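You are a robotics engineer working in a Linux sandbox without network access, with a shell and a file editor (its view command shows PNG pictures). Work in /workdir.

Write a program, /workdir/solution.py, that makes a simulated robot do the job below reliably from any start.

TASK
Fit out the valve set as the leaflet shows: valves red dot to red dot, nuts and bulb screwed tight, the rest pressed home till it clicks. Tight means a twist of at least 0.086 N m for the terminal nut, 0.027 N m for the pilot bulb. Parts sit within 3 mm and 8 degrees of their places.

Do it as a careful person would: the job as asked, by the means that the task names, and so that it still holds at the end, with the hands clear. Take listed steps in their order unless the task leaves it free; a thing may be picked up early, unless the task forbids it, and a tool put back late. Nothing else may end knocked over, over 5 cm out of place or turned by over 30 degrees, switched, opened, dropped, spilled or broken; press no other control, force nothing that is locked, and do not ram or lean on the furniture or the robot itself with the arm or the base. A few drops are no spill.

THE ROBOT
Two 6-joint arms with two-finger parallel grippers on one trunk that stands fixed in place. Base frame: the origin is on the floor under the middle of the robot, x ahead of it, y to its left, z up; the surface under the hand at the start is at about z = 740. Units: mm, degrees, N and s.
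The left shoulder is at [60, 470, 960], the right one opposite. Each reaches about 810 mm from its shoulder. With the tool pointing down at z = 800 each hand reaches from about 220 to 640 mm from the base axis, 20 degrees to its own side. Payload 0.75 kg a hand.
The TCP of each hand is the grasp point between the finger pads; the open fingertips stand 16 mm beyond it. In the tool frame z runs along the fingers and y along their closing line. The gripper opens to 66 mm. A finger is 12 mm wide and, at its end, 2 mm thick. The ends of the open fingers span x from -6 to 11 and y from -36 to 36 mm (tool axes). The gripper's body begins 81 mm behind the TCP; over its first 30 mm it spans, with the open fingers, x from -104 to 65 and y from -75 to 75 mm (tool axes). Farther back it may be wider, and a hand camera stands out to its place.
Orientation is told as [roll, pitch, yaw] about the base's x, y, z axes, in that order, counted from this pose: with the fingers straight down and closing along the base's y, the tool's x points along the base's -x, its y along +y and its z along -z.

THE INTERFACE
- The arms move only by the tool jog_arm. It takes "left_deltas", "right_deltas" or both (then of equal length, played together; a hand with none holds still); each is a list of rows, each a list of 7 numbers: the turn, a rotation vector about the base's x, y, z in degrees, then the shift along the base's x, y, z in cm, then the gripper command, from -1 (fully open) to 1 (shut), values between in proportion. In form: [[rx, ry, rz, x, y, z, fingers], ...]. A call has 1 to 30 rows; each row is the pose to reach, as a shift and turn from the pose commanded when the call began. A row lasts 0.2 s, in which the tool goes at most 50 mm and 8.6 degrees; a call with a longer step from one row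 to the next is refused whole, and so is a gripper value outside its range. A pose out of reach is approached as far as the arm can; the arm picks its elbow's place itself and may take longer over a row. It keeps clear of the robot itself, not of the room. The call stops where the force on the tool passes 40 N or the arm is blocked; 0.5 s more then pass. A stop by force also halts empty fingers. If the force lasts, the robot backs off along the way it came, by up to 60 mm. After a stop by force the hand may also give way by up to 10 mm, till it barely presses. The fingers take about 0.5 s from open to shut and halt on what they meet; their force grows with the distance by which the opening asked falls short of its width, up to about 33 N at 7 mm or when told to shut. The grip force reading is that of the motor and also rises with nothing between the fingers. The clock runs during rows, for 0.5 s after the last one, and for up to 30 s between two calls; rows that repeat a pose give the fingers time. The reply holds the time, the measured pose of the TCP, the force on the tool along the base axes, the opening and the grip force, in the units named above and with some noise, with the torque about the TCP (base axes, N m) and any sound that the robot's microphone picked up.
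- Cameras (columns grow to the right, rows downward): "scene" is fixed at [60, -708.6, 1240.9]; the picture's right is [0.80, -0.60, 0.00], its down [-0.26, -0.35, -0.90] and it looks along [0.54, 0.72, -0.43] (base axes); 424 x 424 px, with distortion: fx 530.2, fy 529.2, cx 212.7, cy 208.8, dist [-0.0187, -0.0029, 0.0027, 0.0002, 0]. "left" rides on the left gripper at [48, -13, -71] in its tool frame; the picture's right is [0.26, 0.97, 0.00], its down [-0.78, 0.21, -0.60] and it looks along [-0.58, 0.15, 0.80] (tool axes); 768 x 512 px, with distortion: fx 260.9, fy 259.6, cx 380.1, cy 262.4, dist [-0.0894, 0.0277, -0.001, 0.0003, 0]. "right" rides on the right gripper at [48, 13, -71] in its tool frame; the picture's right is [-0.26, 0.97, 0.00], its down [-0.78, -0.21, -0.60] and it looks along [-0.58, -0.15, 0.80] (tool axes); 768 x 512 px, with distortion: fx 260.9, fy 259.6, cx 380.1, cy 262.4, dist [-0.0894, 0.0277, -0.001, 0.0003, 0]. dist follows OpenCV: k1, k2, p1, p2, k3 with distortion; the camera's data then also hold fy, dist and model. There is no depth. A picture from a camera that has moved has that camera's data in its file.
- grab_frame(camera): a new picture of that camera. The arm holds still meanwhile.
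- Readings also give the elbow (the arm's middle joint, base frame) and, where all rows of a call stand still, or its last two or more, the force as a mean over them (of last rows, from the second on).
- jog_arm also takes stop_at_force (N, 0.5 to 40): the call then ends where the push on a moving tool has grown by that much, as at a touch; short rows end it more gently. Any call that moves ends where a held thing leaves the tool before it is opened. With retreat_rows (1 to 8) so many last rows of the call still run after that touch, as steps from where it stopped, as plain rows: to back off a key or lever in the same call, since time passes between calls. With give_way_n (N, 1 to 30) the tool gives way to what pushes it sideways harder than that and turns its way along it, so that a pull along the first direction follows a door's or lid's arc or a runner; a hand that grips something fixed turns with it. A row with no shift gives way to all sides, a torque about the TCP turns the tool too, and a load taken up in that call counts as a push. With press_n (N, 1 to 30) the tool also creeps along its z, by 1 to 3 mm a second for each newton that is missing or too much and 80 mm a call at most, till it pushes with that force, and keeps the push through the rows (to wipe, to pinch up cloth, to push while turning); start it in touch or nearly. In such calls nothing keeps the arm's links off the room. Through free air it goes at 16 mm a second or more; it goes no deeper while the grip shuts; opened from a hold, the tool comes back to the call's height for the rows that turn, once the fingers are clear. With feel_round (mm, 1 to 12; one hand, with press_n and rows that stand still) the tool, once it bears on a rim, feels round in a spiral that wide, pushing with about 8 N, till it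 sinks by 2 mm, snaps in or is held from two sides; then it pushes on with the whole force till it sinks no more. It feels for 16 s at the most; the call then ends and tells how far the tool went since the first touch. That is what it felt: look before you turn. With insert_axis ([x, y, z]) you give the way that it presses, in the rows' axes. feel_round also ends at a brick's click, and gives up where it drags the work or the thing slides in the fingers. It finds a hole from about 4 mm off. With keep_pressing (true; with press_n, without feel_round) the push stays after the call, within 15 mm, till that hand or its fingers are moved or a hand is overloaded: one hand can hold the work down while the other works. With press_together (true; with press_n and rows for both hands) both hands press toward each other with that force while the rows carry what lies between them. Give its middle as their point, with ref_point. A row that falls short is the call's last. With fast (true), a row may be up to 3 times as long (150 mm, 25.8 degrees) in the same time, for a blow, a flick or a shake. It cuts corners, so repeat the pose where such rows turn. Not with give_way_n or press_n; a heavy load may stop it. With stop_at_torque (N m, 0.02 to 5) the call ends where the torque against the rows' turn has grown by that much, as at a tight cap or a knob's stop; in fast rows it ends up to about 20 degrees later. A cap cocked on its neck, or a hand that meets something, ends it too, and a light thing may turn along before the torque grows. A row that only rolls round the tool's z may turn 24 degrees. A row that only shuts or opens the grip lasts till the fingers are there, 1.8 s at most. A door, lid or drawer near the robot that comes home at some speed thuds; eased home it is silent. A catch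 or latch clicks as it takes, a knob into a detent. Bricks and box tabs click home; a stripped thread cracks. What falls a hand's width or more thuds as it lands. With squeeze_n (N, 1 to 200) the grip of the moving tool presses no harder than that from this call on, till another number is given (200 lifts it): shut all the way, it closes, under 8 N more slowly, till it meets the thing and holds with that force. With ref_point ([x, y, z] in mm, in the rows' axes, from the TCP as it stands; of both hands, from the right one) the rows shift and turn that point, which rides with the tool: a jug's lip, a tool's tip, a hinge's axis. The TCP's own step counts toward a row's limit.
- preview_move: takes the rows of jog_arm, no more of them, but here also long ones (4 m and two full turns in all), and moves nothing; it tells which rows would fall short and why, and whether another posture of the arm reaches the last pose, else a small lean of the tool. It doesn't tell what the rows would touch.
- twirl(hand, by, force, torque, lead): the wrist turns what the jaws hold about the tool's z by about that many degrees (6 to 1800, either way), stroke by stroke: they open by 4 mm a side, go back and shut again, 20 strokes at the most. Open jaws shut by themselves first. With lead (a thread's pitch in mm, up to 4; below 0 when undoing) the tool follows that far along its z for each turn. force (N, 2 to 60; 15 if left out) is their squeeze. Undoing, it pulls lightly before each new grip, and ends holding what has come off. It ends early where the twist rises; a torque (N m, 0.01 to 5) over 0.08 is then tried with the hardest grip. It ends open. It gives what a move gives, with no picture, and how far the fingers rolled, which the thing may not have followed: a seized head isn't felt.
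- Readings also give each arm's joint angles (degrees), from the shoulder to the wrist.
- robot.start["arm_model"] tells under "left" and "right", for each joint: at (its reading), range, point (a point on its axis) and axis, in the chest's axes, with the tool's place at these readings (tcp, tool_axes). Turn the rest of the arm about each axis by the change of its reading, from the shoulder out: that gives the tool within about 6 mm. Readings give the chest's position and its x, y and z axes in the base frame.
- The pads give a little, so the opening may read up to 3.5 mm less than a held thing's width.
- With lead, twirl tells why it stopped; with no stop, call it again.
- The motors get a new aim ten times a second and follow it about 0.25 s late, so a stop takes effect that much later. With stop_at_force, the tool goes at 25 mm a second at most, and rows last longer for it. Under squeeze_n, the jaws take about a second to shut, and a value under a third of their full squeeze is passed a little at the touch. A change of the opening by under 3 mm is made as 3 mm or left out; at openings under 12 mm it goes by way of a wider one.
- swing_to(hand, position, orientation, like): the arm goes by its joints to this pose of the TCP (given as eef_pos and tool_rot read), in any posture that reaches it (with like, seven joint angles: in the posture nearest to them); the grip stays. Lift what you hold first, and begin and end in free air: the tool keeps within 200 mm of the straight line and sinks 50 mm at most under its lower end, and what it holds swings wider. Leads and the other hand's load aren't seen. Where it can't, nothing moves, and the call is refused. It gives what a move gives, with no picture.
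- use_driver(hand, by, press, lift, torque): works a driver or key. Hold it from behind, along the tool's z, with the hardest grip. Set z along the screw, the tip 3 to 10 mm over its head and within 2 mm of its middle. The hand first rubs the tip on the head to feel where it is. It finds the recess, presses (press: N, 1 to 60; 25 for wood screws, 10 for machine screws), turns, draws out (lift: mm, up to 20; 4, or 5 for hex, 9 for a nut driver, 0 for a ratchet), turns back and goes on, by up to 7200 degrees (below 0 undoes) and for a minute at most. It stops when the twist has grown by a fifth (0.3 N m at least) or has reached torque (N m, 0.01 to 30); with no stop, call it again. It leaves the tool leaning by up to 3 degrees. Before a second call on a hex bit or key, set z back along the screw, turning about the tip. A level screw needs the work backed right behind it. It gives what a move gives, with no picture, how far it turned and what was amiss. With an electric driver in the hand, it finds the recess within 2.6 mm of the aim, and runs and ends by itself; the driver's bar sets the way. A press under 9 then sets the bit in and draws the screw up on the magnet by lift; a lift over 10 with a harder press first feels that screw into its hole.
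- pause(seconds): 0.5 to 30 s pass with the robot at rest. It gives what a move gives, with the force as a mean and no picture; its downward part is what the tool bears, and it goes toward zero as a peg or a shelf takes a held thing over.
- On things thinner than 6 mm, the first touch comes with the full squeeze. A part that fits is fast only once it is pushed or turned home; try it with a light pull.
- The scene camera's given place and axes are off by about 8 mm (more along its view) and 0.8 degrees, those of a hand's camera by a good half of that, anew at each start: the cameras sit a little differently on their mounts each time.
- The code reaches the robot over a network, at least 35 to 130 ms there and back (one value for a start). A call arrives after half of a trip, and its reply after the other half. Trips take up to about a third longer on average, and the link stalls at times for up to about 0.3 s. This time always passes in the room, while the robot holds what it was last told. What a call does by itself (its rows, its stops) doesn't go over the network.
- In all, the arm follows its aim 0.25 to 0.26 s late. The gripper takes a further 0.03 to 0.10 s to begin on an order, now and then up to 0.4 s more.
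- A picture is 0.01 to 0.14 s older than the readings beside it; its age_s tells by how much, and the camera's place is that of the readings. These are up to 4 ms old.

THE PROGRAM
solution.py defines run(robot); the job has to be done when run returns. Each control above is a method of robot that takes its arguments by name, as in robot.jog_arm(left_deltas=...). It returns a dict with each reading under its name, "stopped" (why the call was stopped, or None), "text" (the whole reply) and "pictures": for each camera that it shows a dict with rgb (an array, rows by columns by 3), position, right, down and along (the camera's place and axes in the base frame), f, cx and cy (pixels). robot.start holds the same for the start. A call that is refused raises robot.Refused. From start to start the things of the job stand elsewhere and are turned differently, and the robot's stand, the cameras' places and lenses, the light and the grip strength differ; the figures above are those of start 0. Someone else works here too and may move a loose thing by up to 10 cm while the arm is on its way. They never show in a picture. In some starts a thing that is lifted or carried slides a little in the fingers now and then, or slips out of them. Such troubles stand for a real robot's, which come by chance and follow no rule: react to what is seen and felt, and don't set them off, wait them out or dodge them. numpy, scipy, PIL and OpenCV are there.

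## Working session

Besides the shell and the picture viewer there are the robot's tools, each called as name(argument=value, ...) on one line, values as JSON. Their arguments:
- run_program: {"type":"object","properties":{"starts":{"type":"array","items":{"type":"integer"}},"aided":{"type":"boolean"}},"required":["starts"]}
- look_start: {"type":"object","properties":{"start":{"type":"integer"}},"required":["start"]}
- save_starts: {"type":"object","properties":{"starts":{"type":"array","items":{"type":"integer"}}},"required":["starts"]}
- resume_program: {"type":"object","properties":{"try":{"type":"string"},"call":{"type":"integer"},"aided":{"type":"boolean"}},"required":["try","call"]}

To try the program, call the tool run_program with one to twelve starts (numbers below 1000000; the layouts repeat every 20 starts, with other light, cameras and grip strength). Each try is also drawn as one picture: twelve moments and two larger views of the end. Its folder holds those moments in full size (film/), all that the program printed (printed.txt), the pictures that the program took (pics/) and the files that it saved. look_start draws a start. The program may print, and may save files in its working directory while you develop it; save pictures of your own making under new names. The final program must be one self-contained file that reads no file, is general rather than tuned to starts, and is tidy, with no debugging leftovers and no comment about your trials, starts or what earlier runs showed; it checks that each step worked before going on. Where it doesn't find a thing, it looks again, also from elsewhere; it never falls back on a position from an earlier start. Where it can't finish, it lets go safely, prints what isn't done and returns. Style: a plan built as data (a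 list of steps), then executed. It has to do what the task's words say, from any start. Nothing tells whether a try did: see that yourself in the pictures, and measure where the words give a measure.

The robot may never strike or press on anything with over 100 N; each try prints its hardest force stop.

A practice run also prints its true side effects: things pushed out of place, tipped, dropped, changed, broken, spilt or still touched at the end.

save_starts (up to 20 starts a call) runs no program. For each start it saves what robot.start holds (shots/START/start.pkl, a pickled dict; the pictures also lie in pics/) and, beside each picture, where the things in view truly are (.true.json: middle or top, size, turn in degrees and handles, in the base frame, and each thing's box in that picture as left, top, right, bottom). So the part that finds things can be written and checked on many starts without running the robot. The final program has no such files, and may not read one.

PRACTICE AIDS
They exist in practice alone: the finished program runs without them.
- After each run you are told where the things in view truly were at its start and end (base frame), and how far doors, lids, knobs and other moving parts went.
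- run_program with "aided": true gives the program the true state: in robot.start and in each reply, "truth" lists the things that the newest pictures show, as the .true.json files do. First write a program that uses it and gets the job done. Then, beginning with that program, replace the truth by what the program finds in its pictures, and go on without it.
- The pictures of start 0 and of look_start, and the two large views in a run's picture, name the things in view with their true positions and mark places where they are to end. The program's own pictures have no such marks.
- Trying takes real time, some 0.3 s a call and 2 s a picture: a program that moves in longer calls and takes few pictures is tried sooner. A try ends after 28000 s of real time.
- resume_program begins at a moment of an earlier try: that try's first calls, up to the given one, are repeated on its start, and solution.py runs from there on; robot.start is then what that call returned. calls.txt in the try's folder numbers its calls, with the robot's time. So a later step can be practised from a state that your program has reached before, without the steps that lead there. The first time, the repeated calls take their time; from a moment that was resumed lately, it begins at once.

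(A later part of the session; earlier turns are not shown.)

```bash
cd /workdir; wc -l src/*; cat src/00_head* src/10_shape* src/20_picture*
```

```text
    99 src/00_head.py
   209 src/10_shape.py
   218 src/20_picture.py
   161 src/30_models.py
   181 src/40_arm.py
   208 src/50_world.py
   185 src/60_planner.py
   154 src/70_hands.py
   114 src/75_seeker.py
   332 src/80_fitter.py
    85 src/90_plan.py
  1946 total
import functools
import itertools
from dataclasses import dataclass, field, replace

import cv2
import numpy as np
from scipy.spatial import ConvexHull
from scipy.spatial.transform import Rotation

cv2.setNumThreads(1)

# ----------------------------------------------------------------------------------------
# Poses: 4 x 4 matrices in mm. A twist is (shift in mm, rotation vector in degrees).
# ----------------------------------------------------------------------------------------
RAD = np.pi / 180
UP = np.array([0.0, 0.0, 1.0])
TABLE = 740.0


def turn(vector):
    return cv2.Rodrigues(np.asarray(vector, float) * RAD)[0]


def turn_of(matrix):
    return Rotation.from_matrix(matrix).as_rotvec(degrees=True)


def rx(angle):
    return turn((angle, 0, 0))


def ry(angle):
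    return turn((0, angle, 0))


def rz(angle):
    return turn((0, 0, angle))


def pose(place=(0, 0, 0), axes=None):
    result = np.eye(4)
    result[:3, 3] = place
    if axes is not None:
        result[:3, :3] = axes
    return result


def inverse(a):
    return pose(-a[:3, :3].T @ a[:3, 3], a[:3, :3].T)


def carry(a, points):
    return np.asarray(points) @ a[:3, :3].T + a[:3, 3]


def twisted(a, twist):
    """The pose a, moved by a twist in its own axes."""
    return a @ pose(twist[:3], turn(twist[3:]))


def twist_between(a, b):
    step = inverse(a) @ b
    return np.r_[step[:3, 3], turn_of(step[:3, :3])]


def skew(v):
    return np.array([[0, -v[2], v[1]], [v[2], 0, -v[0]], [-v[1], v[0], 0]])


def adjoint(a):
    """Takes a twist in the frame a to the same motion told in a's parent frame."""
    axes = a[:3, :3]
    return np.block([[axes, skew(a[:3, 3]) @ axes * RAD], [np.zeros((3, 3)), axes]])


def shifted(a, shift):
    return pose(shift) @ a


def norm(v):
    return float(np.linalg.norm(v))


def unit(v):
    return v / np.maximum(np.linalg.norm(v, axis=-1, keepdims=True), 1e-9)


def wrap(angle, period=360.0):
    return (angle + period / 2) % period - period / 2


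def heading(v):
    return np.arctan2(v[1], v[0]) / RAD


def angle_between(a, b):
    return np.arccos(np.clip(unit(a) @ unit(b), -1, 1)) / RAD


# ----------------------------------------------------------------------------------------
# Solid models: convex blocks and cones, with points along the edges that a camera can see
# ----------------------------------------------------------------------------------------
FACES = 14


class Shape:
    def __init__(self):
        self.blocks, self.cones, self.edges, self.flanks, self.solids = [], [], [], [], []

    def _solid(self, middle, radius, colour):
        self.solids.append(np.r_[middle, radius, colour])
        return len(self.solids) - 1

    def _edge(self, points, tangents, owner, normals=0.0):
        """An edge that is given the normals of its two faces shows only where it is the outline."""
        count = len(points)
        self.edges.append(np.c_[points, np.broadcast_to(tangents, (count, 3)), np.full(count, owner),
                                np.arange(count), np.broadcast_to(normals, (count, 6))])

    def line(self, a, b, owner, gap=2.0, trim=0.0):
        a, b = np.asarray(a, float), np.asarray(b, float)
        length = norm(b - a)
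        count = max(1, int((length - 2 * trim) / gap + 0.37))
        along = trim + (np.arange(count) + 0.5) / count * (length - 2 * trim)
        self._edge(a + np.outer(along, unit(b - a)), (b - a) / length * gap, owner)

    def hull(self, corners, colour):
        corners = np.asarray(corners, float)
        planes = ConvexHull(corners).equations
        planes = planes[np.sort(np.unique(planes.round(4) + 0.0, axis=0, return_index=True)[1])][:FACES]
        middle = (corners.min(0) + corners.max(0)) / 2
        owner = self._solid(middle, np.linalg.norm(corners - middle, axis=1).max(), colour)
        self.blocks.append((owner, np.r_[planes, np.repeat(planes[:1], FACES - len(planes), 0)]))
        return owner

    def box(self, x, y, z, colour, rounded=0.0, gap=2.0, frame=None, foot=True):
        """A box between the given limits; its upright edges may be rounded."""
        frame = np.eye(4) if frame is None else frame
        ring = [(x[0], y[0]), (x[1], y[0]), (x[1], y[1]), (x[0], y[1])]
        owner = self.hull(carry(frame, [(*c, h) for c in ring for h in z]), colour)
        for a, b in zip(ring, ring[1:] + ring[:1]):
            for h in (z if foot else z[1:]):
                self.line(*carry(frame, [(*a, h), (*b, h)]), owner, gap, rounded + 0.3)
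            if not rounded and z[1] - z[0] > 2.5:
                self.line(*carry(frame, [(*a, z[0]), (*a, z[1])]), owner, gap, 0.3)
        return self

    def lathe(self, frame, profile, colour, rims=None, gap=1.6, outline=True):
        """A body turned about the frame's z from (radius, height) pairs; rims lists its sharp edges."""
        frame = pose((*frame, 0)) if len(frame) == 2 else frame
        axis, owners = frame[:3, 2], []
        for (r0, z0), (r1, z1) in zip(profile, profile[1:]):
            if z1 - z0 > 1e-6:
                foot = frame[:3, 3] + axis * z0
                owner = self._solid(foot + axis * (z1 - z0) / 2, np.hypot(max(r0, r1), (z1 - z0) / 2), colour)
                self.cones.append(np.r_[owner, foot, axis, z1 - z0, r0, r1])
                length = np.hypot(z1 - z0, r1 - r0)
                count = int(length / gap + 0.37) if outline and z1 - z0 > 0.9 else 0
                self.flanks += [(len(self.cones) - 1, (k + 0.5) / count, side, gap / length, k)
                                for k in range(count) for side in (-1, 1)]
            owners.append(len(self.solids) - 1 if z1 - z0 > 1e-6 else None)
        slopes = np.diff([(0, profile[0][1]), *profile, (0, profile[-1][1])], axis=0)
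        for k, (radius, height) in enumerate(profile):
            owner = next(o for o in (owners[k - 1] if k else None, *owners[k:k + 1]) if o is not None)
            count = max(8, int(2 * np.pi * radius / gap + 0.37))
            a = (np.arange(count) + 0.5) * 2 * np.pi / count
            points = np.c_[radius * np.cos(a), radius * np.sin(a), np.full(count, height)]
            tangents = np.c_[-np.sin(a), np.cos(a), 0 * a] * 2 * np.pi * radius / count
            normals = np.hstack([np.c_[dz * np.cos(a), dz * np.sin(a), 0 * a - dr] @ frame[:3, :3].T
                                 for dr, dz in slopes[k:k + 2]])
            if rims is None or k in rims:
                self._edge(carry(frame, points), tangents @ frame[:3, :3].T, owner)
            elif outline:
                self._edge(carry(frame, points), tangents @ frame[:3, :3].T, owner, normals)
        return self

    def disc(self, frame, radius, height, colour):
        return self.lathe(frame, [(radius, height - 0.3), (radius, height + 0.05)], colour, [1], outline=False)

    def done(self):
        self.solids = np.array(self.solids)
        self.block_ids = np.array([b[0] for b in self.blocks], int)
        self.blocks = np.array([b[1] for b in self.blocks]).reshape(-1, FACES, 4)
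        self.cones = np.array(self.cones).reshape(-1, 10)
        self.edges = np.concatenate(self.edges + [np.zeros((0, 14))])
        self.flanks = np.array(self.flanks).reshape(-1, 5)
        return self

    @staticmethod
    def joined(placed, edges=True):
        """One shape out of (shape, pose) pairs; starts tells where each one's solids begin."""
        whole, solids, cones = Shape(), 0, 0
        whole.block_ids, whole.starts = [], []
        for shape, at in placed:
            axes = at[:3, :3].T
            normals = shape.blocks[..., :3] @ axes
            whole.solids.append(np.c_[carry(at, shape.solids[:, :3]), shape.solids[:, 3:]])
            whole.blocks.append(np.concatenate([normals, (shape.blocks[..., 3] - normals @ at[:3, 3])[..., None]], 2))
            whole.block_ids.append(shape.block_ids + solids)
            whole.cones.append(np.c_[shape.cones[:, 0] + solids, carry(at, shape.cones[:, 1:4]),
                                     shape.cones[:, 4:7] @ axes, shape.cones[:, 7:]])
            rows = shape.edges if edges else shape.edges[:0]
            whole.edges.append(np.c_[carry(at, rows[:, :3]), rows[:, 3:6] @ axes, rows[:, 6] + solids, rows[:, 7],
                                     rows[:, 8:11] @ axes, rows[:, 11:] @ axes])
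            whole.flanks.append(shape.flanks + [cones, 0, 0, 0, 0])
            whole.starts.append(solids)
            solids, cones = solids + len(shape.solids), cones + len(shape.cones)
        for name in ('solids', 'blocks', 'block_ids', 'cones', 'edges', 'flanks'):
            setattr(whole, name, np.concatenate(getattr(whole, name)))
        return whole

    def distance(self, points, limit=25.0):
        """About how far the nearest of the points lies outside the shape, up to limit."""
        middle, radius = self.solids[:, :3], self.solids[:, 3] + limit
        near = ((middle + radius[:, None] > points.min(0)) & (middle - radius[:, None] < points.max(0))).all(1)
        result = limit
        planes = self.blocks[near[self.block_ids]]
        if len(planes):
            result = min(result, (planes[..., :3] @ points.T + planes[..., 3:]).max(1).min())
        cones = self.cones[near[self.cones[:, 0].astype(int)]]
        if len(cones):
            foot, axis, (height, r0, r1) = cones[:, 1:4], cones[:, 4:7], cones[:, 7:].T
            rise = points @ axis.T - (foot * axis).sum(1)
            square = (points ** 2).sum(1)[:, None] - 2 * points @ foot.T + (foot ** 2).sum(1) - rise ** 2
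            out = np.sqrt(np.maximum(square, 0)) - r0 - (r1 - r0) * np.clip(rise / height, 0, 1)
            over = np.maximum(-rise, rise - height)
            result = min(result, np.where((out > 0) & (over > 0), np.hypot(out, over), np.maximum(out, over)).min())
        return float(result)

    def contour(self, eye):
        """Rows of (point, tangent, solid, count along the edge): sharp edges and outlines seen from eye."""
        cone, (_, part, side, step, count) = self.cones[self.flanks[:, 0].astype(int)], self.flanks.T
        foot, axis, height, r0, r1 = cone[:, 1:4], cone[:, 4:7], cone[:, 7], cone[:, 8], cone[:, 9]
        rise = ((eye - foot) * axis).sum(1)
        across = eye - foot - rise[:, None] * axis
        cos = (r0 + (r1 - r0) / height * rise) / np.maximum(np.linalg.norm(across, axis=1), 1e-6)
        out = unit(across)
        out = out * cos[:, None] + np.cross(axis, out) * (side * np.sqrt(np.clip(1 - cos ** 2, 0, 1)))[:, None]
        slope = axis * height[:, None] + out * (r1 - r0)[:, None]
        tangent = slope * (step * (abs(cos) < 1))[:, None]
        edges, toward = self.edges[:, :8].copy(), eye - self.edges[:, :3]
        edges[(self.edges[:, 8:11] * toward).sum(1) * (self.edges[:, 11:] * toward).sum(1) > 0, 3:6] = 0
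        return np.r_[edges, np.c_[foot + out * r0[:, None] + slope * part[:, None], tangent, cone[:, 0], count]]


class Sight:
    """Shapes placed in a camera's frame, for casting rays from the camera."""

    def __init__(self, placed):
        whole = Shape.joined(placed, edges=False)
        self.first = whole.starts + [len(whole.solids)]
        self.solids, self.cones = whole.solids.astype('f4'), whole.cones[:, 1:]
        self.blocks = (whole.blocks * [1, 1, 1, -1]).astype('f4')
        self.rows = np.zeros(len(self.solids), int)
        self.rows[whole.block_ids] = np.arange(len(self.blocks))
        self.rows[whole.cones[:, 0].astype(int)] = -1 - np.arange(len(self.cones))

    def _hit_blocks(self, rays, planes):
        rate = np.einsum('nkj,nj->nk', planes[..., :3], rays)
        reach = planes[..., 3] / np.where(abs(rate) < 1e-7, 1e-7, rate)
        entry = np.where(rate <= -1e-7, reach, -1e6)
        face = entry.argmax(1)
        pick = np.arange(len(rays))
        near, far = entry[pick, face], np.where(rate > -1e-7, reach, 1e6).min(1)
        return np.where((near < far) & (near > 0), near, np.inf), planes[pick, face, :3]

    def _hit_cones(self, rays, cones):
        foot, axis, height, r0, r1 = cones[:, :3], cones[:, 3:6], cones[:, 6], cones[:, 7], cones[:, 8]
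        rate, base, k = (rays * axis).sum(1), (foot * axis).sum(1), (r1 - r0) / height
        rate = np.where(abs(rate) < 1e-7, 1e-7, rate)
        a = 1 - (1 + k * k) * rate ** 2
        a = np.where(abs(a) < 1e-9, 1e-9, a)
        b = -(rays * foot).sum(1) + rate * base - (r0 - k * base) * k * rate
        c = (foot * foot).sum(1) - base ** 2 - (r0 - k * base) ** 2
        square = b * b - a * c
        root = np.sqrt(np.maximum(square, 0))
        t = np.array([(-b - root) / a, (-b + root) / a, base / rate, (base + height) / rate])
        z = t[:2] * rate - base
        good = np.r_[(square > 0) & (z >= 0) & (z <= height), a * t[2:] ** 2 + 2 * b * t[2:] + c <= 0]
        t = np.where(good & (t > 0), t, np.inf)
        face, near = t.argmin(0), t.min(0)
        out = rays * np.minimum(near, 1e4)[:, None] - foot
        out = unit(unit(out - (out * axis).sum(1)[:, None] * axis) - k[:, None] * axis)
        return near, np.where((face < 2)[:, None], out, axis * (2 * face - 5)[:, None])

    def cast(self, rays):
        """For each unit ray: the distance to the first solid, its number (or -1) and its normal there."""
        rays = rays.astype('f4')
        middle, radius = self.solids[:, :3], self.solids[:, 3]
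        clear = (middle ** 2).sum(1) - radius ** 2
        ray, solid = np.nonzero(rays @ middle.T > np.where(clear > 0, np.sqrt(abs(clear)), -1e6).astype('f4'))
        row = self.rows[solid]
        block = row >= 0
        reach, normal = np.empty(len(ray)), np.empty((len(ray), 3))
        reach[block], normal[block] = self._hit_blocks(rays[ray[block]], self.blocks[row[block]])
        reach[~block], normal[~block] = self._hit_cones(rays[ray[~block]], self.cones[-1 - row[~block]])
        order = np.nonzero(np.isfinite(reach))[0]
        order = order[np.argsort(-reach[order])]
        distance, which, facing = np.full(len(rays), np.inf), np.full(len(rays), -1), np.zeros((len(rays), 3))
        distance[ray[order]], which[ray[order]], facing[ray[order]] = reach[order], solid[order], normal[order]
        return distance, which, facing

    def colours(self, which, facing, up):
        """The colours to be expected, lit from above; a bench of middle tone lies behind all."""
        lit = self.solids[which, 4:7] * (0.62 + 0.38 * np.clip(facing @ up, -0.4, 1))[:, None]
        return np.where((which >= 0)[:, None], lit, BENCH[:3])


# ----------------------------------------------------------------------------------------
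# Pictures, and fitting a shape's pose to the edges in a picture
# ----------------------------------------------------------------------------------------
class Picture:
    def __init__(self, data):
        self.rgb = np.ascontiguousarray(data['rgb'])
        self.image = cv2.GaussianBlur(self.rgb.astype('f4'), (0, 0), 0.6)
        self.focus = np.array([data['f'], data.get('fy', data['f'])], float)
        self.centre = np.array([data['cx'], data['cy']], float)
        self.lens = np.array(data.get('dist', np.zeros(5)), float)
        self.size = np.array(self.rgb.shape[1::-1])
        u, _, v = np.linalg.svd(np.array([data['right'], data['down'], data['along']], float).T)
        self.told = pose(data['position'], u @ v)
        self._maps = None

    def project(self, points):
        depth = np.maximum(points[..., 2], 1e-3)
        x, y = np.clip(points[..., 0] / depth, -9, 9), np.clip(points[..., 1] / depth, -9, 9)
        k1, k2, p1, p2, k3 = self.lens
        r = x * x + y * y
        near = np.minimum(r, 5)
        scale = 1 + near * (k1 + near * (k2 + near * k3))
        bent = np.stack([x * scale + 2 * p1 * x * y + p2 * (r + 2 * x * x),
                         y * scale + 2 * p2 * x * y + p1 * (r + 2 * y * y)], -1)
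        return bent * self.focus + self.centre

    def rays(self, pixels):
        matrix = np.array([[self.focus[0], 0, self.centre[0]], [0, self.focus[1], self.centre[1]], [0, 0, 1]])
        flat = cv2.undistortPointsIter(np.array(pixels, float).reshape(-1, 1, 2), matrix, self.lens,
                                       None, None, (cv2.TERM_CRITERIA_COUNT, 12, 0))[:, 0]
        return unit(np.c_[flat, np.ones(len(flat))])

    def shows(self, pixels, margin=4):
        return ((pixels > margin) & (pixels < self.size - 1 - margin)).all(-1)

    def sample(self, pixels):
        pixels = pixels.astype('f4')
        return cv2.remap(self.image, pixels[..., 0], pixels[..., 1], cv2.INTER_LINEAR,
                         borderMode=cv2.BORDER_REPLICATE)

    def edge_maps(self):
        """At half size, for 8 directions: how clear an edge across that direction is, spread out a little."""
        if self._maps is None:
            small = cv2.resize(self.image, None, fx=0.5, fy=0.5, interpolation=cv2.INTER_AREA)
            small = np.log(small + 25)
            gx, gy = (cv2.Sobel(small, cv2.CV_32F, *d, scale=0.25) for d in ((1, 0), (0, 1)))
            xx, yy, xy = (cv2.transform(g, np.ones((1, 3), 'f4')) for g in (gx * gx, gy * gy, gx * gy))
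            power = xx + yy + 1e-9
            strength = power / (power + 0.05)
            maps = []
            for a in np.arange(8) * np.pi / 8:
                c, s = float(np.cos(a)), float(np.sin(a))
                fitting = np.square(np.square((xx * (c * c) + yy * (s * s) + xy * (2 * c * s)) / power))
                clear = cv2.GaussianBlur(cv2.dilate(strength * fitting, np.ones((2, 2), 'u1')), (0, 0), 0.9)
                maps.append(clear - cv2.blur(clear, (15, 15)) * 0.8)
            self._maps = np.array(maps)
        return self._maps


class Outline:
    """The edge points of a shape that the camera should see, with the colours expected on both sides."""

    def __init__(self, picture, shape, at, others, up, spacing=4.0, margin=4):
        self.picture, self.at = picture, at
        rows = shape.contour(inverse(at)[:3, 3])
        points, tangents = carry(at, rows[:, :3]), rows[:, 3:6] @ at[:3, :3].T
        pixels = picture.project(points)
        along = (picture.project(points + 0.05 * tangents) - pixels) * 20
        step = np.linalg.norm(along, axis=1)
        steep = np.linalg.norm(np.cross(unit(tangents), unit(points)), axis=1) > 0.2
        stride = np.clip(np.round(spacing / np.maximum(step, 1e-3)), 1, 9)
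        index = np.nonzero((points[:, 2] > 10) & picture.shows(pixels, margin) & steep
                           & (rows[:, 7] % stride == stride // 2))[0]
        points, tangents, count = points[index], tangents[index], len(index)
        distance = np.linalg.norm(points, axis=1)
        aside = unit(np.cross(points, tangents)) * (1.3 * distance / picture.focus[0])[:, None]
        sight = Sight([(shape, at)] + others)
        reach, which, facing = sight.cast(unit(np.r_[points - aside, points + aside]))
        colours = sight.colours(which, facing, up).reshape(2, count, 3)
        steady = np.where(which >= 0, sight.solids[which, 7], BENCH[3]).reshape(2, count).min(0)
        reach, which, facing = reach.reshape(2, count), which.reshape(2, count), facing.reshape(2, count, 3)
        own = (which >= 0) & (which < sight.first[1])
        slack = 1.0 + 0.03 * distance
        touching = own & (abs(reach - distance) < np.where(which == rows[index, 6], 3 * slack, slack))
        covered = ~own & (reach < distance - slack)
        crease = (facing[0] * facing[1]).sum(1) < 0.85
        jump = abs(np.minimum(reach[0], 1e4) - np.minimum(reach[1], 1e4)) > 3 * slack
        differ = abs(colours[0] - colours[1]).max(1) > 12
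        keep = touching.any(0) & ~covered.any(0) & (crease | jump | differ)
        self.index = index[keep]
        self.points, self.pixels, self.owner = rows[self.index, :3], pixels[self.index], rows[self.index, 6]
        normal = unit(along[self.index][:, ::-1] * [-1, 1])
        toward = picture.project(points[keep] + aside[keep]) - self.pixels
        self.normal = normal * np.sign((normal * toward).sum(1))[:, None]
        self.colours = colours[:, keep]
        change = (self.colours[1] - self.colours[0]) / (self.colours.mean((0, 2))[:, None] + 25)
        self.change = unit(change)
        contrast = np.linalg.norm(change, axis=1)
        self.sure = np.clip((contrast - 0.25) / 0.35, 0, 1) * steady[keep]
        self.weight = np.clip(0.35 + contrast, 0, 1)
        self.count = len(self.index)

    def motion(self):
        """How each point's pixel moves with a twist of the shape: count x 2 x 6."""
        points = carry(self.at, self.points)
        moves = [np.broadcast_to(axis, points.shape) for axis in self.at[:3, :3].T]
        moves += [np.cross(axis, points - self.at[:3, 3]) * RAD for axis in self.at[:3, :3].T]
        moved = self.picture.project(points + 0.01 * np.array(moves))
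        return ((moved - self.pixels) * 100).transpose(1, 2, 0)

    def edges(self, span):
        """Along each normal, within span pixels: the places of the edges found and their clearness."""
        offsets = np.arange(-span - 2, span + 3)
        line = self.pixels[:, None] + offsets[None, :, None] * self.normal[:, None]
        side = (self.normal[:, ::-1] * [-1, 1])[:, None]
        profile = (self.picture.sample(line + 0.8 * side) + self.picture.sample(line - 0.8 * side)) / 2
        change = profile[:, 2:] - profile[:, :-2]
        size = np.linalg.norm(change, axis=2)
        agreeing = np.maximum(np.einsum('nkj,nj->nk', change, self.change), 0)
        value = self.sure[:, None] * agreeing + (1 - self.sure[:, None]) * size
        before, here, after = value[:, :-2], value[:, 1:-1], value[:, 2:]
        peak = (here > before) & (here >= after)
        place = offsets[2:-2] + 0.5 * (before - after) / np.minimum(before - 2 * here + after, -1e-6) * peak
        relative = here / (profile[:, 2:-2].mean(2) + 25)
        return place, peak * relative ** 2 / (relative ** 2 + 0.16 ** 2) * np.minimum(1, 0.7 + 0.6 * relative)


@dataclass
class Fit:
    at: np.ndarray
    information: np.ndarray
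    support: float
    count: int
    score: float
    outline: Outline = None
    found: np.ndarray = None
    trust: np.ndarray = None

    def noise(self):
        return np.linalg.inv(self.information + 1e-4 * np.eye(6)) + np.diag([0.08] * 3 + [0.04] * 3) ** 2


def search(picture, shape, at, spread, others, up, tries=500, keep=3, seed=0):
    """Coarse search round a pose; the columns of spread are twists of one standard deviation."""
    outline = Outline(picture, shape, at, others, up, spacing=6.0)
    if outline.count < 12:
        return [at]
    random = np.random.default_rng(seed)
    use = np.sort(random.permutation(outline.count)[:260])
    maps = picture.edge_maps()
    motion = (outline.motion()[use] @ spread / 2).astype('f4')
    start = (outline.pixels[use] / 2 + 0.75).astype('f4')
    plane = np.round(np.arctan2(*outline.normal[use].T[::-1]) / np.pi * 8).astype(int) % 8
    weight = (outline.weight[use] / outline.weight[use].sum()).astype('f4')
    height, width = maps.shape[1:]

    def merit(steps):
        steps = steps.astype('f4')
        x = np.clip(start[:, 0] + steps @ motion[:, 0].T, 0, width - 1).astype(int)
        y = np.clip(start[:, 1] + steps @ motion[:, 1].T, 0, height - 1).astype(int)
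        return maps.ravel()[(plane * height + y) * width + x] @ weight - 0.004 * (steps ** 2).sum(1)

    rates, basis = np.linalg.eigh(np.einsum('nij,nik->jk', motion, motion) / len(use))
    rates = np.sqrt(np.maximum(rates, 1e-9))
    steps = random.normal(size=(2 * tries, len(rates))) * np.where(np.arange(len(rates)) >= len(rates) - 2, 1.3, 0.6)
    steps = np.r_[steps @ basis.T, np.zeros((1, len(rates)))]
    values = merit(steps)
    for pixels, parents in ((1.8, 24), (1.3, 16), (0.9, 12), (0.6, 8)):
        best, order = [], np.argsort(-values)[:tries // 2]
        spots = steps[order] @ basis * rates
        free = np.ones(len(order), bool)
        while free.any() and len(best) < parents:
            k = free.argmax()
            best.append(order[k])
            free &= np.linalg.norm(spots - spots[k], axis=1) > 1.6
        brood = random.normal(size=(len(best), tries // 2 // len(best), len(rates))) * np.minimum(pixels / rates, 0.7)
        brood[:, 0] = 0
        steps = steps[best][:, None] + brood @ basis.T
        values = merit(steps.reshape(-1, len(rates)))
        winners = values.reshape(len(best), -1).argmax(1)
        steps, values = steps[np.arange(len(best)), winners], values.reshape(len(best), -1).max(1)
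    order = np.argsort(-values)[:keep]
    return [twisted(at, spread @ steps[k]) for k in order if values[k] > 0.8 * values.max() or k == order[0]]


def refine(picture, shape, at, prior, spread, others, up, rounds=((6, 2.5), (3, 1.0))):
    """Pulls a pose onto the edges; it is held toward prior by spread, and moves only within spread."""
    fit = Fit(at, np.zeros((6, 6)), 0.0, 0, 0.0)
    for span, width in rounds:
        outline = Outline(picture, shape, at, others, up)
        if outline.count < 8:
            return Fit(at, np.zeros((6, 6)), 0.0, outline.count, 0.0)
        place, clear = outline.edges(span)
        full = np.einsum('ni,nij->nj', outline.normal, outline.motion())
        slope = full @ spread
        before = np.linalg.lstsq(spread, twist_between(prior, at), rcond=None)[0]
        step, rows = np.zeros(spread.shape[1]), np.arange(outline.count)
        share = min(1.0, (40 / outline.count) ** 0.6)
        for sigma in np.geomspace(width, 0.8, 6):
            likely = clear * np.exp(-0.5 * ((place - (slope @ step)[:, None]) / sigma) ** 2)
            best = likely.argmax(1)
            found, value = place[rows, best], likely[rows, best]
            trust = outline.weight * value * value / (likely.sum(1) + 0.08)
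            weight = trust * share / (0.5 * sigma) ** 2
            step = np.linalg.solve((slope.T * weight) @ slope + np.eye(len(step)), (slope.T * weight) @ found - before)
        at = twisted(at, spread @ step)
        support = float(value @ outline.weight / outline.weight.sum())
        score = float((value - 0.2) @ outline.weight) * share - 0.25 * float((before + step) @ (before + step))
        fit = Fit(at, (full.T * weight) @ full, support, outline.count, score, outline, found, trust)
    return fit


def locate(picture, shape, prior, spread, others, up, tries=500, seed=0):
    starts = search(picture, shape, prior, spread, others, up, tries, seed=seed)
    fits = [refine(picture, shape, at, prior, spread, others, up, ((6, 2.5),)) for at in starts]
    return refine(picture, shape, max(fits, key=lambda f: f.score).at, prior, spread, others, up, ((3, 1.2),))
```

```bash
cd /workdir; cat src/30_models* src/40_arm*
```

```text
# ----------------------------------------------------------------------------------------
# The things of the job. Each one's frame lies in the middle of its underside, z up.
# A colour is red, green, blue and how far it can be relied on.
# ----------------------------------------------------------------------------------------
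BENCH, BEECH, WALNUT = (155, 120, 92, 0.5), (198, 148, 98, 1), (75, 40, 28, 0.6)
MAROON, BLACK, CHARCOAL, HOLE = (78, 46, 43, 0.6), (38, 37, 39, 0.8), (28, 27, 30, 1), (12, 12, 12, 1)
NICKEL, BRASS, COPPER, MIRROR = (185, 180, 175, 0.8), (200, 150, 55, 0.7), (175, 80, 42, 0.8), (130, 110, 90, 0)
CHINA, IVORY, OPAL, BAKELITE = (205, 195, 185, 1), (205, 190, 165, 1), (220, 208, 200, 1), (50, 42, 38, 0.8)
RED, ORANGE, BLUE = (215, 60, 55, 1), (215, 100, 50, 1), (70, 90, 170, 0.8)
GREEN, YELLOW, CRIMSON = (50, 115, 65, 1), (185, 155, 55, 1), (150, 45, 45, 1)

PANEL = 52.3
VALVE_PINS = ((-8, 0), (8, 0), (0, 11), (0, -7))


def around(middle, half):
    return middle - half, middle + half


def case_shape():
    shape, sockets = Shape(), PANEL + 13
    shape.box((-154, 154), (-99, 99), (0, 12), WALNUT, gap=12, rounded=3)
    shape.hull(list(itertools.product((-147, 147), (-92, 92), (12, PANEL - 3))), WALNUT)
    shape.box((-145.1, 145.1), (-90.4, 90.4), (PANEL - 3, PANEL), MAROON, gap=6, rounded=3, foot=False)
    for place in itertools.product((-140, 140), (-84.4, 84.4)):
        shape.disc(place, 2.6, PANEL + 0.5, NICKEL)
    for x in (-108, -36, 36, 108):
        shape.box(around(x, 19.1), (37.8, 79.9), (PANEL, sockets), BLACK, rounded=3, gap=3)
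        for dx, dy in VALVE_PINS:
            shape.disc((x + dx, 60.3 + dy), 4.03, sockets, NICKEL)
        shape.disc((x, 42.5), 2.9, sockets, RED)
    for x in (-120, -74, -28, 78):
        shape.box(around(x, 8.15), around(2, 17.15), (PANEL, sockets), BLACK, rounded=2, gap=3)
        for y in around(2, 9):
            shape.disc((x, y), 4.03, sockets, NICKEL)
    for x in around(26, 16.5):
        shape.box(around(x, 3), around(2, 6.56), (PANEL, PANEL + 3.7), BRASS)
        for y in around(2, 7.93):
            shape.box(around(x, 3), around(y, 1.37), (PANEL, PANEL + 10), BRASS)
    shape.lathe((124, 2), [(11.1, PANEL), (11.1, PANEL + 2.6)], CHINA)
    shape.lathe((124, 2), [(8.45, PANEL + 2.6), (8.45, PANEL + 12.7)], BRASS)
    for place, top in (((-115, -58), 21.5), ((-57, -58), 21.5), ((-4, -60), 13.75), ((34, -60), 13.75)):
        shape.lathe(place, [(8.05, PANEL), (8.05, PANEL + 1.9)], NICKEL, [1])
        shape.lathe(place, [(2.9, PANEL + 1.9), (2.9, PANEL + top - 2), (2.06, PANEL + top)], BRASS, [0, 2])
    for place in ((80, -60), (126, -60)):
        shape.lathe(place, [(8, PANEL), (8, PANEL + 11.6)], BRASS)
        shape.lathe(place, [(2.48, PANEL + 11.6), (2.48, PANEL + 21.8), (1.6, PANEL + 22.8)], BRASS, [2])
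    return shape.done()


def board_shape():
    shape = Shape().box((-59.7, 59.9), (-121.9, 126.8), (0, 8), BEECH, gap=4)
    shape.lathe((34, -19), [(11.05, 8), (11.05, 17.4)], BEECH, [1])
    for side in (-1, 1):
        shape.box(around(32.1 + side * 7.5, 4.45), around(31, 23), (8, 21.3), BEECH, gap=4)
        shape.box(around(-25.9, 20), around(30.9 + side * 7.75, 1.95), (8, 10.6), BEECH, gap=4, foot=False)
        for y in around(-19, 9):
            shape.box(around(-26 + side * 14, 4.75), around(y, 2.9), (8, 15.6), BEECH, gap=4, foot=False)
    return shape.done()


def rack_shape():
    shape = Shape().box((-63.1, 57.1), (-125.1, 125.1), (0, 8), BEECH, gap=6)
    for x in ((-63.1, -38.9), (-27.2, 14), (35.7, 57.1)):
        shape.box(x, (-125.1, 125.1), (8, 18.8), BEECH, gap=4, foot=False)
    return shape.done()


def resistor_shape():
    shape, frame = Shape(), pose((0, 0, 6), ry(90))
    shape.lathe(frame, [(6.08, -13.9), (6.08, 13.9)], ORANGE, [])
    for ends in ((-21.1, -13.9), (13.9, 21.1)):
        shape.lathe(frame, [(5.95, z) for z in ends], NICKEL)
    return shape.done()


def bulb_shape():
    dome = [(8 * np.cos(a * RAD), 25.5 + 6 * np.sin(a * RAD)) for a in (0, 22, 45, 68, 85)]
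    shape = Shape().lathe((0, 0), [(3.9, 0), (5.1, 1.3), (5.1, 12.5)], BRASS, [])
    return shape.lathe((0, 0), [(4.9, 12.5), (8, 16.1)] + dome, OPAL, []).done()


def strap_shape():
    shape, across = Shape(), (-6.05, 6.05)
    shape.box((-10.2, 10.2), across, (7.7, 9.1), COPPER, foot=False)
    for side in (-1, 1):
        shape.lathe((23 * side, 0), [(8.05, 0.8), (8.05, 1.6)], COPPER, [1], outline=False)
        shape.disc((23 * side, 0), 2.78, 1.6, (90, 65, 45, 0.3))
        shape.box(around(15.2 * side, 5), across, (0.8, 1.6), COPPER, foot=False)
        slope = ((10.2, 1.6), (8.7, 0.8), (10.2, 9.1), (8.7, 7.7))
        riser = shape.hull([(side * x, y, z) for x, z in slope for y in across], COPPER)
        for y in across:
            shape.line((10.2 * side, y, 1.6), (10.2 * side, y, 9.1), riser)
    return shape.done()


def nut_shape():
    return Shape().lathe((0, 0), [(9.35, 0), (9.35, 11.25)], BRASS).disc((0, 0), 2.68, 11.25, HOLE).done()


def knob_shape():
    return Shape().lathe((0, 0), [(10.4, 0), (10.4, 13.85), (8.05, 17.2)], IVORY).done()


def wheel_shape():
    profile = [(24.25, 0), (24.25, 0.5), (14, 4.5), (14.1, 4.5), (14.15, 16.1), (12.45, 19.5)]
    return Shape().lathe((0, 0), profile, BLACK, [1, 5]).done()


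def condenser_shape():
    shape = Shape().box((-8, 8), (-17, 17), (12.8, 44.9), IVORY, rounded=2)
    shape.box((-8.1, 8.1), (-17.1, 17.1), (33.3, 36.45), BLACK, rounded=2)
    for y in (-9, 9):
        shape.lathe((0, y), [(2, 0), (2, 12.8)], NICKEL, [0])
    return shape.done()


def coil_shape(colour):
    shape, frame = Shape(), pose((0, 0, 52), ry(90))
    shape.lathe(frame, [(25, -6.9), (25, 6.9)], colour)
    shape.lathe(frame, [(13.2, -7), (13.2, 7)], BAKELITE, outline=False)
    shape.box((-7, 7), (-15.6, 15.6), (12.2, 29.1), BAKELITE)
    for y in (-9, 9):
        shape.lathe((0, y), [(2, 0), (2, 12.2)], NICKEL, [0])
    return shape.done()


def valve_shape(colour):
    shape = Shape().lathe((0, 0), [(14.5, 12), (14.5, 36.5)], MIRROR)
    shape.lathe((0, 0), [(14.4, 36.5), (14.85, 43.6), (18.85, 56.15), (20.05, 69.2), (15.35, 79.4), (10.8, 83.4)],
                colour, [])
    shape.lathe((0, 0), [(2, 83.4), (1, 87)], colour, [], outline=False)
    shape.disc(pose((0, -10.47, 83.5), rx(23.5)), 2.77, 0.3, RED).disc(pose((0, -14.5, 23.1), rx(90)), 2.74, 0.1, RED)
    for place in VALVE_PINS:
        shape.lathe(place, [(1.8, 0), (1.8, 12)], NICKEL, [0])
    return shape.done()


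def finger_corners(side, width):
    """In the tool's frame: the corners of a finger's inner face, and those of its back."""
    inner = [(x, side * (width / 2 + 0.1 * (16.2 - z)), z)
             for x, z in ((7.93, 16.45), (-1.98, 16.55), (-29.44, -59), (18.64, -59), (18.64, -38))]
    back = [(x, side * (width / 2 + y), z)
            for x, y, z in ((7.93, 1.8, 16.45), (-1.98, 1.8, 16.55), (-29.44, 25, -59), (19.72, 25, -59),
                            (19.72, 28.7, -44))]
    return np.array(inner), np.array(back)


def jaws_shape(width):
    shape = Shape()
    for side in (-1, 1):
        inner, back = finger_corners(side, width)
        finger = shape.hull(np.r_[inner, back], CHARCOAL)
        for a, b, part, gap, trim in ((inner[1], inner[2], 0.85, 1, 1.5), (back[0], back[4], 0.85, 1, 1.5),
                                      (inner[0], inner[1], 1, 1, 1), (inner[0], inner[4], 0.8, 2, 1)):
            shape.line(a, a + part * (b - a), finger, gap, trim)
        shape.lathe(pose((16.26, side * width / 2, -49.04), rx(-90 * side)), [(10.49, 7.5), (10.49, 26.19)],
                    CHARCOAL, [1], gap=0.7, outline=False)
        shape.hull([(x, side * (width / 2 + y), z) for x in (-17, 21) for y in (8, 26) for z in (-59, -75)], CHARCOAL)
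    return shape.done()
# ----------------------------------------------------------------------------------------
# The arms, as their readings tell them
# ----------------------------------------------------------------------------------------
DOWN = np.diag([-1.0, 1.0, -1.0])
UPPER_ARM, FOREARM, HAND = np.array([59.55, 0, 300]), 300.0, 199.75
CAMERA = np.array([48.1, -12.7, -70.8])                      # on the left gripper, in the tool's frame
JOINT_RANGE = np.array([[-165, -100, 10, -165, -100, -160], [165, 69.5, 172, 165, 120, 162]])
STIFFNESS = np.array([75, 260, 260, 75, 80, 11]) * RAD       # N m for a degree between aim and joint


class Trouble(Exception):
    """A step did not go as it should."""


class BadGrip(Trouble):
    """The part cannot be fitted the way it is held."""


class Arm:
    def __init__(self, robot, side, sounds):
        self.robot, self.side, self.sounds = robot, side, sounds
        self.sign = 1 if side == 'left' else -1
        self.shoulder = np.array([60.0, 470.0 * self.sign, 960.0])
        self.senses = np.array([-1, 1, 1, -1, 1, -1]) if side == 'left' else np.ones(6)
        self.read(robot.start)
        seen = inverse(self.told) @ Picture(robot.start['pictures'][side]).told
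        self.mount = self.told_mount = pose(CAMERA * [1, self.sign, 1], seen[:3, :3])
        self.aim, self.offsets = self.joints, []
        self.fingers, self.held = 1 - self.width / 33, None

    def chain(self, q):
        """The tool's pose at these joint angles, with each joint's axis and a point on it."""
        upper = rz(q[0]) @ ry(q[1])
        fore = upper @ ry(q[2])
        rolled = fore @ rz(q[3])
        axes = rolled @ ry(q[4]) @ rz(q[5])
        elbow = self.shoulder + upper @ UPPER_ARM
        wrist = elbow + fore[:, 2] * FOREARM
        return (pose(wrist + axes[:, 2] * HAND, axes),
                np.array([UP, upper[:, 1], upper[:, 1], fore[:, 2], rolled[:, 1], axes[:, 2]]),
                np.array([self.shoulder, self.shoulder, elbow, wrist, wrist, wrist]))

    def forward(self, q):
        return self.chain(q)[0]

    def jacobian(self, q, point):
        """The shift of a point on the tool and the tool's turn (base axes) for a degree of each joint."""
        _, axes, pivots = self.chain(q)
        return np.c_[np.cross(axes, point - pivots) * RAD, axes].T

    def stretch(self, tool):
        return norm(tool[:3, 3] - HAND * tool[:3, 2] - self.shoulder)

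    def solve(self, tool, near):
        """The joint angles for a pose, elbow up, with the wrist posture that is nearer to near."""
        wrist = tool[:3, 3] - HAND * tool[:3, 2] - self.shoulder
        upper, length = norm(UPPER_ARM), norm(wrist)
        crank = np.arctan2(UPPER_ARM[0], UPPER_ARM[2]) / RAD
        lift, bend = np.arccos(np.clip([(upper ** 2 + length ** 2 - FOREARM ** 2) / (2 * upper * length),
                                        (length ** 2 - upper ** 2 - FOREARM ** 2) / (2 * upper * FOREARM)], -1, 1)) / RAD
        q = np.array([heading(wrist), angle_between(wrist, UP) - lift - crank, bend + crank, 0, 0, 0])
        rest = (rz(q[0]) @ ry(q[1] + q[2])).T @ tool[:3, :3]
        q[3:] = heading(rest[:, 2]), angle_between(rest[:, 2], UP), heading((-rest[2, 0], rest[2, 1]))
        both = wrap(np.array([q, q * [1, 1, 1, 1, -1, 1] + [0, 0, 0, 180, 0, 180]]))
        return both[abs(both - near).sum(1).argmin()]

    def read(self, reply):
        get = lambda name: np.array(reply[f'{self.side}_{name}'], float)
        self.joints = get('joint angles')[[0, 1, 3, 4, 5, 6]] * self.senses
        self.width, self.force = float(get('grip_width')), get('ft_force')
        self.torque = get('wrist_torque')
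        self.settle_reading(pose(get('eef_pos'),
                                 Rotation.from_euler('xyz', get('tool_rot'), degrees=True).as_matrix() @ DOWN))

    def settle_reading(self, told):
        """Brings the rounded joint angles into line with the told pose."""
        own = self.forward(self.joints)
        slope = self.jacobian(self.joints, own[:3, 3])
        miss = np.r_[told[:3, 3] - own[:3, 3], turn_of(told[:3, :3] @ own[:3, :3].T)]
        self.joints = self.joints + np.linalg.solve(slope.T @ slope + 0.5 * np.eye(6), slope.T @ miss)
        self.told = self.forward(self.joints)

    def listen(self, reply):
        self.sounds += [line for line in reply.get('text', '').lower().splitlines() if line.startswith('heard')]
        return reply

    def take_picture(self):
        """A picture tells the arm's pose more finely than a reply does, but with a steady offset."""
        picture = Picture(self.listen(self.robot.grab_frame(camera=self.side))['pictures'][self.side])
        tool = picture.told @ inverse(self.told_mount)
        self.offsets.append((self.told - tool)[:3, 3])
        self.settle_reading(shifted(tool, np.median(self.offsets, axis=0)))
        return picture

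    def order(self, control, aim, **arguments):
        """Gives an order that ends at aim and takes in the reply; returns why the arm stopped, if it did."""
        try:
            reply = self.listen(control(**arguments))
        except self.robot.Refused as refusal:
            raise Trouble(f'the {self.side} arm refused a move: {refusal}') from refusal
        self.read(reply)
        self.aim = self.joints - self.lag(self.joints, 0) if reply['stopped'] else aim
        if self.held and self.width < 0.55 * self.held.kind.width:
            part, self.held = self.held, None
            raise Trouble(f'the {part.name} has left the fingers')
        return reply['stopped']

    def send(self, aims, **options):
        """Plays one row for each set of joint aims; returns why the arm stopped, if it did."""
        for first in range(0, len(aims), 30):
            start, rows = self.forward(self.aim), []
            for aim in aims[first:first + 30]:
                tool = self.forward(aim)
                rows.append([*turn_of(tool[:3, :3] @ start[:3, :3].T).tolist(),
                             *((tool - start)[:3, 3] / 10).tolist(), float(self.fingers)])
            stopped = self.order(self.robot.jog_arm, aim, **{self.side + '_deltas': rows}, **options)
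            if stopped:
                return stopped

    def swing(self, q):
        """Goes by the joints, which also makes the aim known exactly; where that is refused, goes by rows."""
        aim = q - self.lag(q, np.sign(q - self.joints) * (abs(q - self.joints) > 2))
        tool = self.forward(aim)
        angles = Rotation.from_matrix(tool[:3, :3] @ DOWN).as_euler('xyz', degrees=True)
        try:
            return self.order(self.robot.swing_to, aim, hand=self.side, position=tool[:3, 3].tolist(),
                              orientation=angles.tolist(), like=np.insert(aim * self.senses, 2, 0).tolist())
        except Trouble as trouble:
            if not trouble.__cause__:
                raise
        return self.trace(np.linspace(self.joints, q, 2 + int(abs(q - self.joints).max() / 4))[1:])

    def lag(self, q, way):
        """Where the joints come to rest, counted from their aim, after moving that way (-1, 0 or 1)."""
        tool = self.forward(q)
        lever = norm((carry(tool, (0, 0, -100)) - self.shoulder)[:2]) / 500
        sag = np.array([0, 1.22 * lever, 0.57, 0, 0.03, 0])
        return sag - way * np.array([0.27, 0.32 + 0.45 * lever, 0.33, 0.08, 0.08, 0.22])

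    def trace(self, path, push=0.0, rest=2):
        """Moves the joints themselves along a path, aiming beyond it by what they will trail; may push down."""
        ends = [self.lag(self.joints, way) for way in (1, -1)]
        way = np.clip((ends[1] + ends[0] - 2 * (self.joints - self.aim)) / (ends[1] - ends[0]), -1, 1)
        before, aims = self.joints, []
        for q in path:
            share = np.clip((q - before) / 0.15, -1, 1)
            way = way + abs(share) * (np.sign(share) - way)
            before = np.where(abs(share) == 1, q, before)
            aims.append(q - self.lag(q, way) + self.yielding(q, (0, 0, 0), -push * UP))
        return self.send(self.spaced(aims) + aims[-1:] * rest)

    def spaced(self, aims):
        """The same way in steps that are short enough for a row."""
        result, last = [], self.aim
        for aim in aims:
            step = twist_between(self.forward(last), self.forward(aim))
            count = int(max(norm(step[:3]) / 40, norm(step[3:]) / 7.5)) + 1
            result += [last + (aim - last) * (k + 1) / count for k in range(count)]
            last = aim
        return result

    def yielding(self, q, point, force):
        """How far beyond q the joints are to aim for that point of the tool to exert this force."""
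        return force @ self.jacobian(q, carry(self.forward(q), point))[:3] / RAD / 1000 / STIFFNESS

    def bear_down(self, q, point, force):
        aim = q - self.lag(q, np.array([0, 1, 0, 0, 0, 0])) + self.yielding(q, point, force)
        return self.send(self.spaced([(self.aim + aim) / 2, aim, aim]))

    def relax(self):
        """Aims the joints at where they are, so that the hand stays put when it lets go."""
        aim = self.joints - self.lag(self.joints, 0)
        return self.send(self.spaced([(self.aim + aim) / 2, aim]))

    def twist_about(self, point):
        """The torque on the tool about the upright through a point, in N m."""
        return self.torque[2] + np.cross(self.told[:3, 3] - point, self.force)[2] / 1000

    def open(self, width, **options):
        self.fingers = float(np.clip(1 - width / 33, -1, 1))
        return self.send([self.aim], **options)
```

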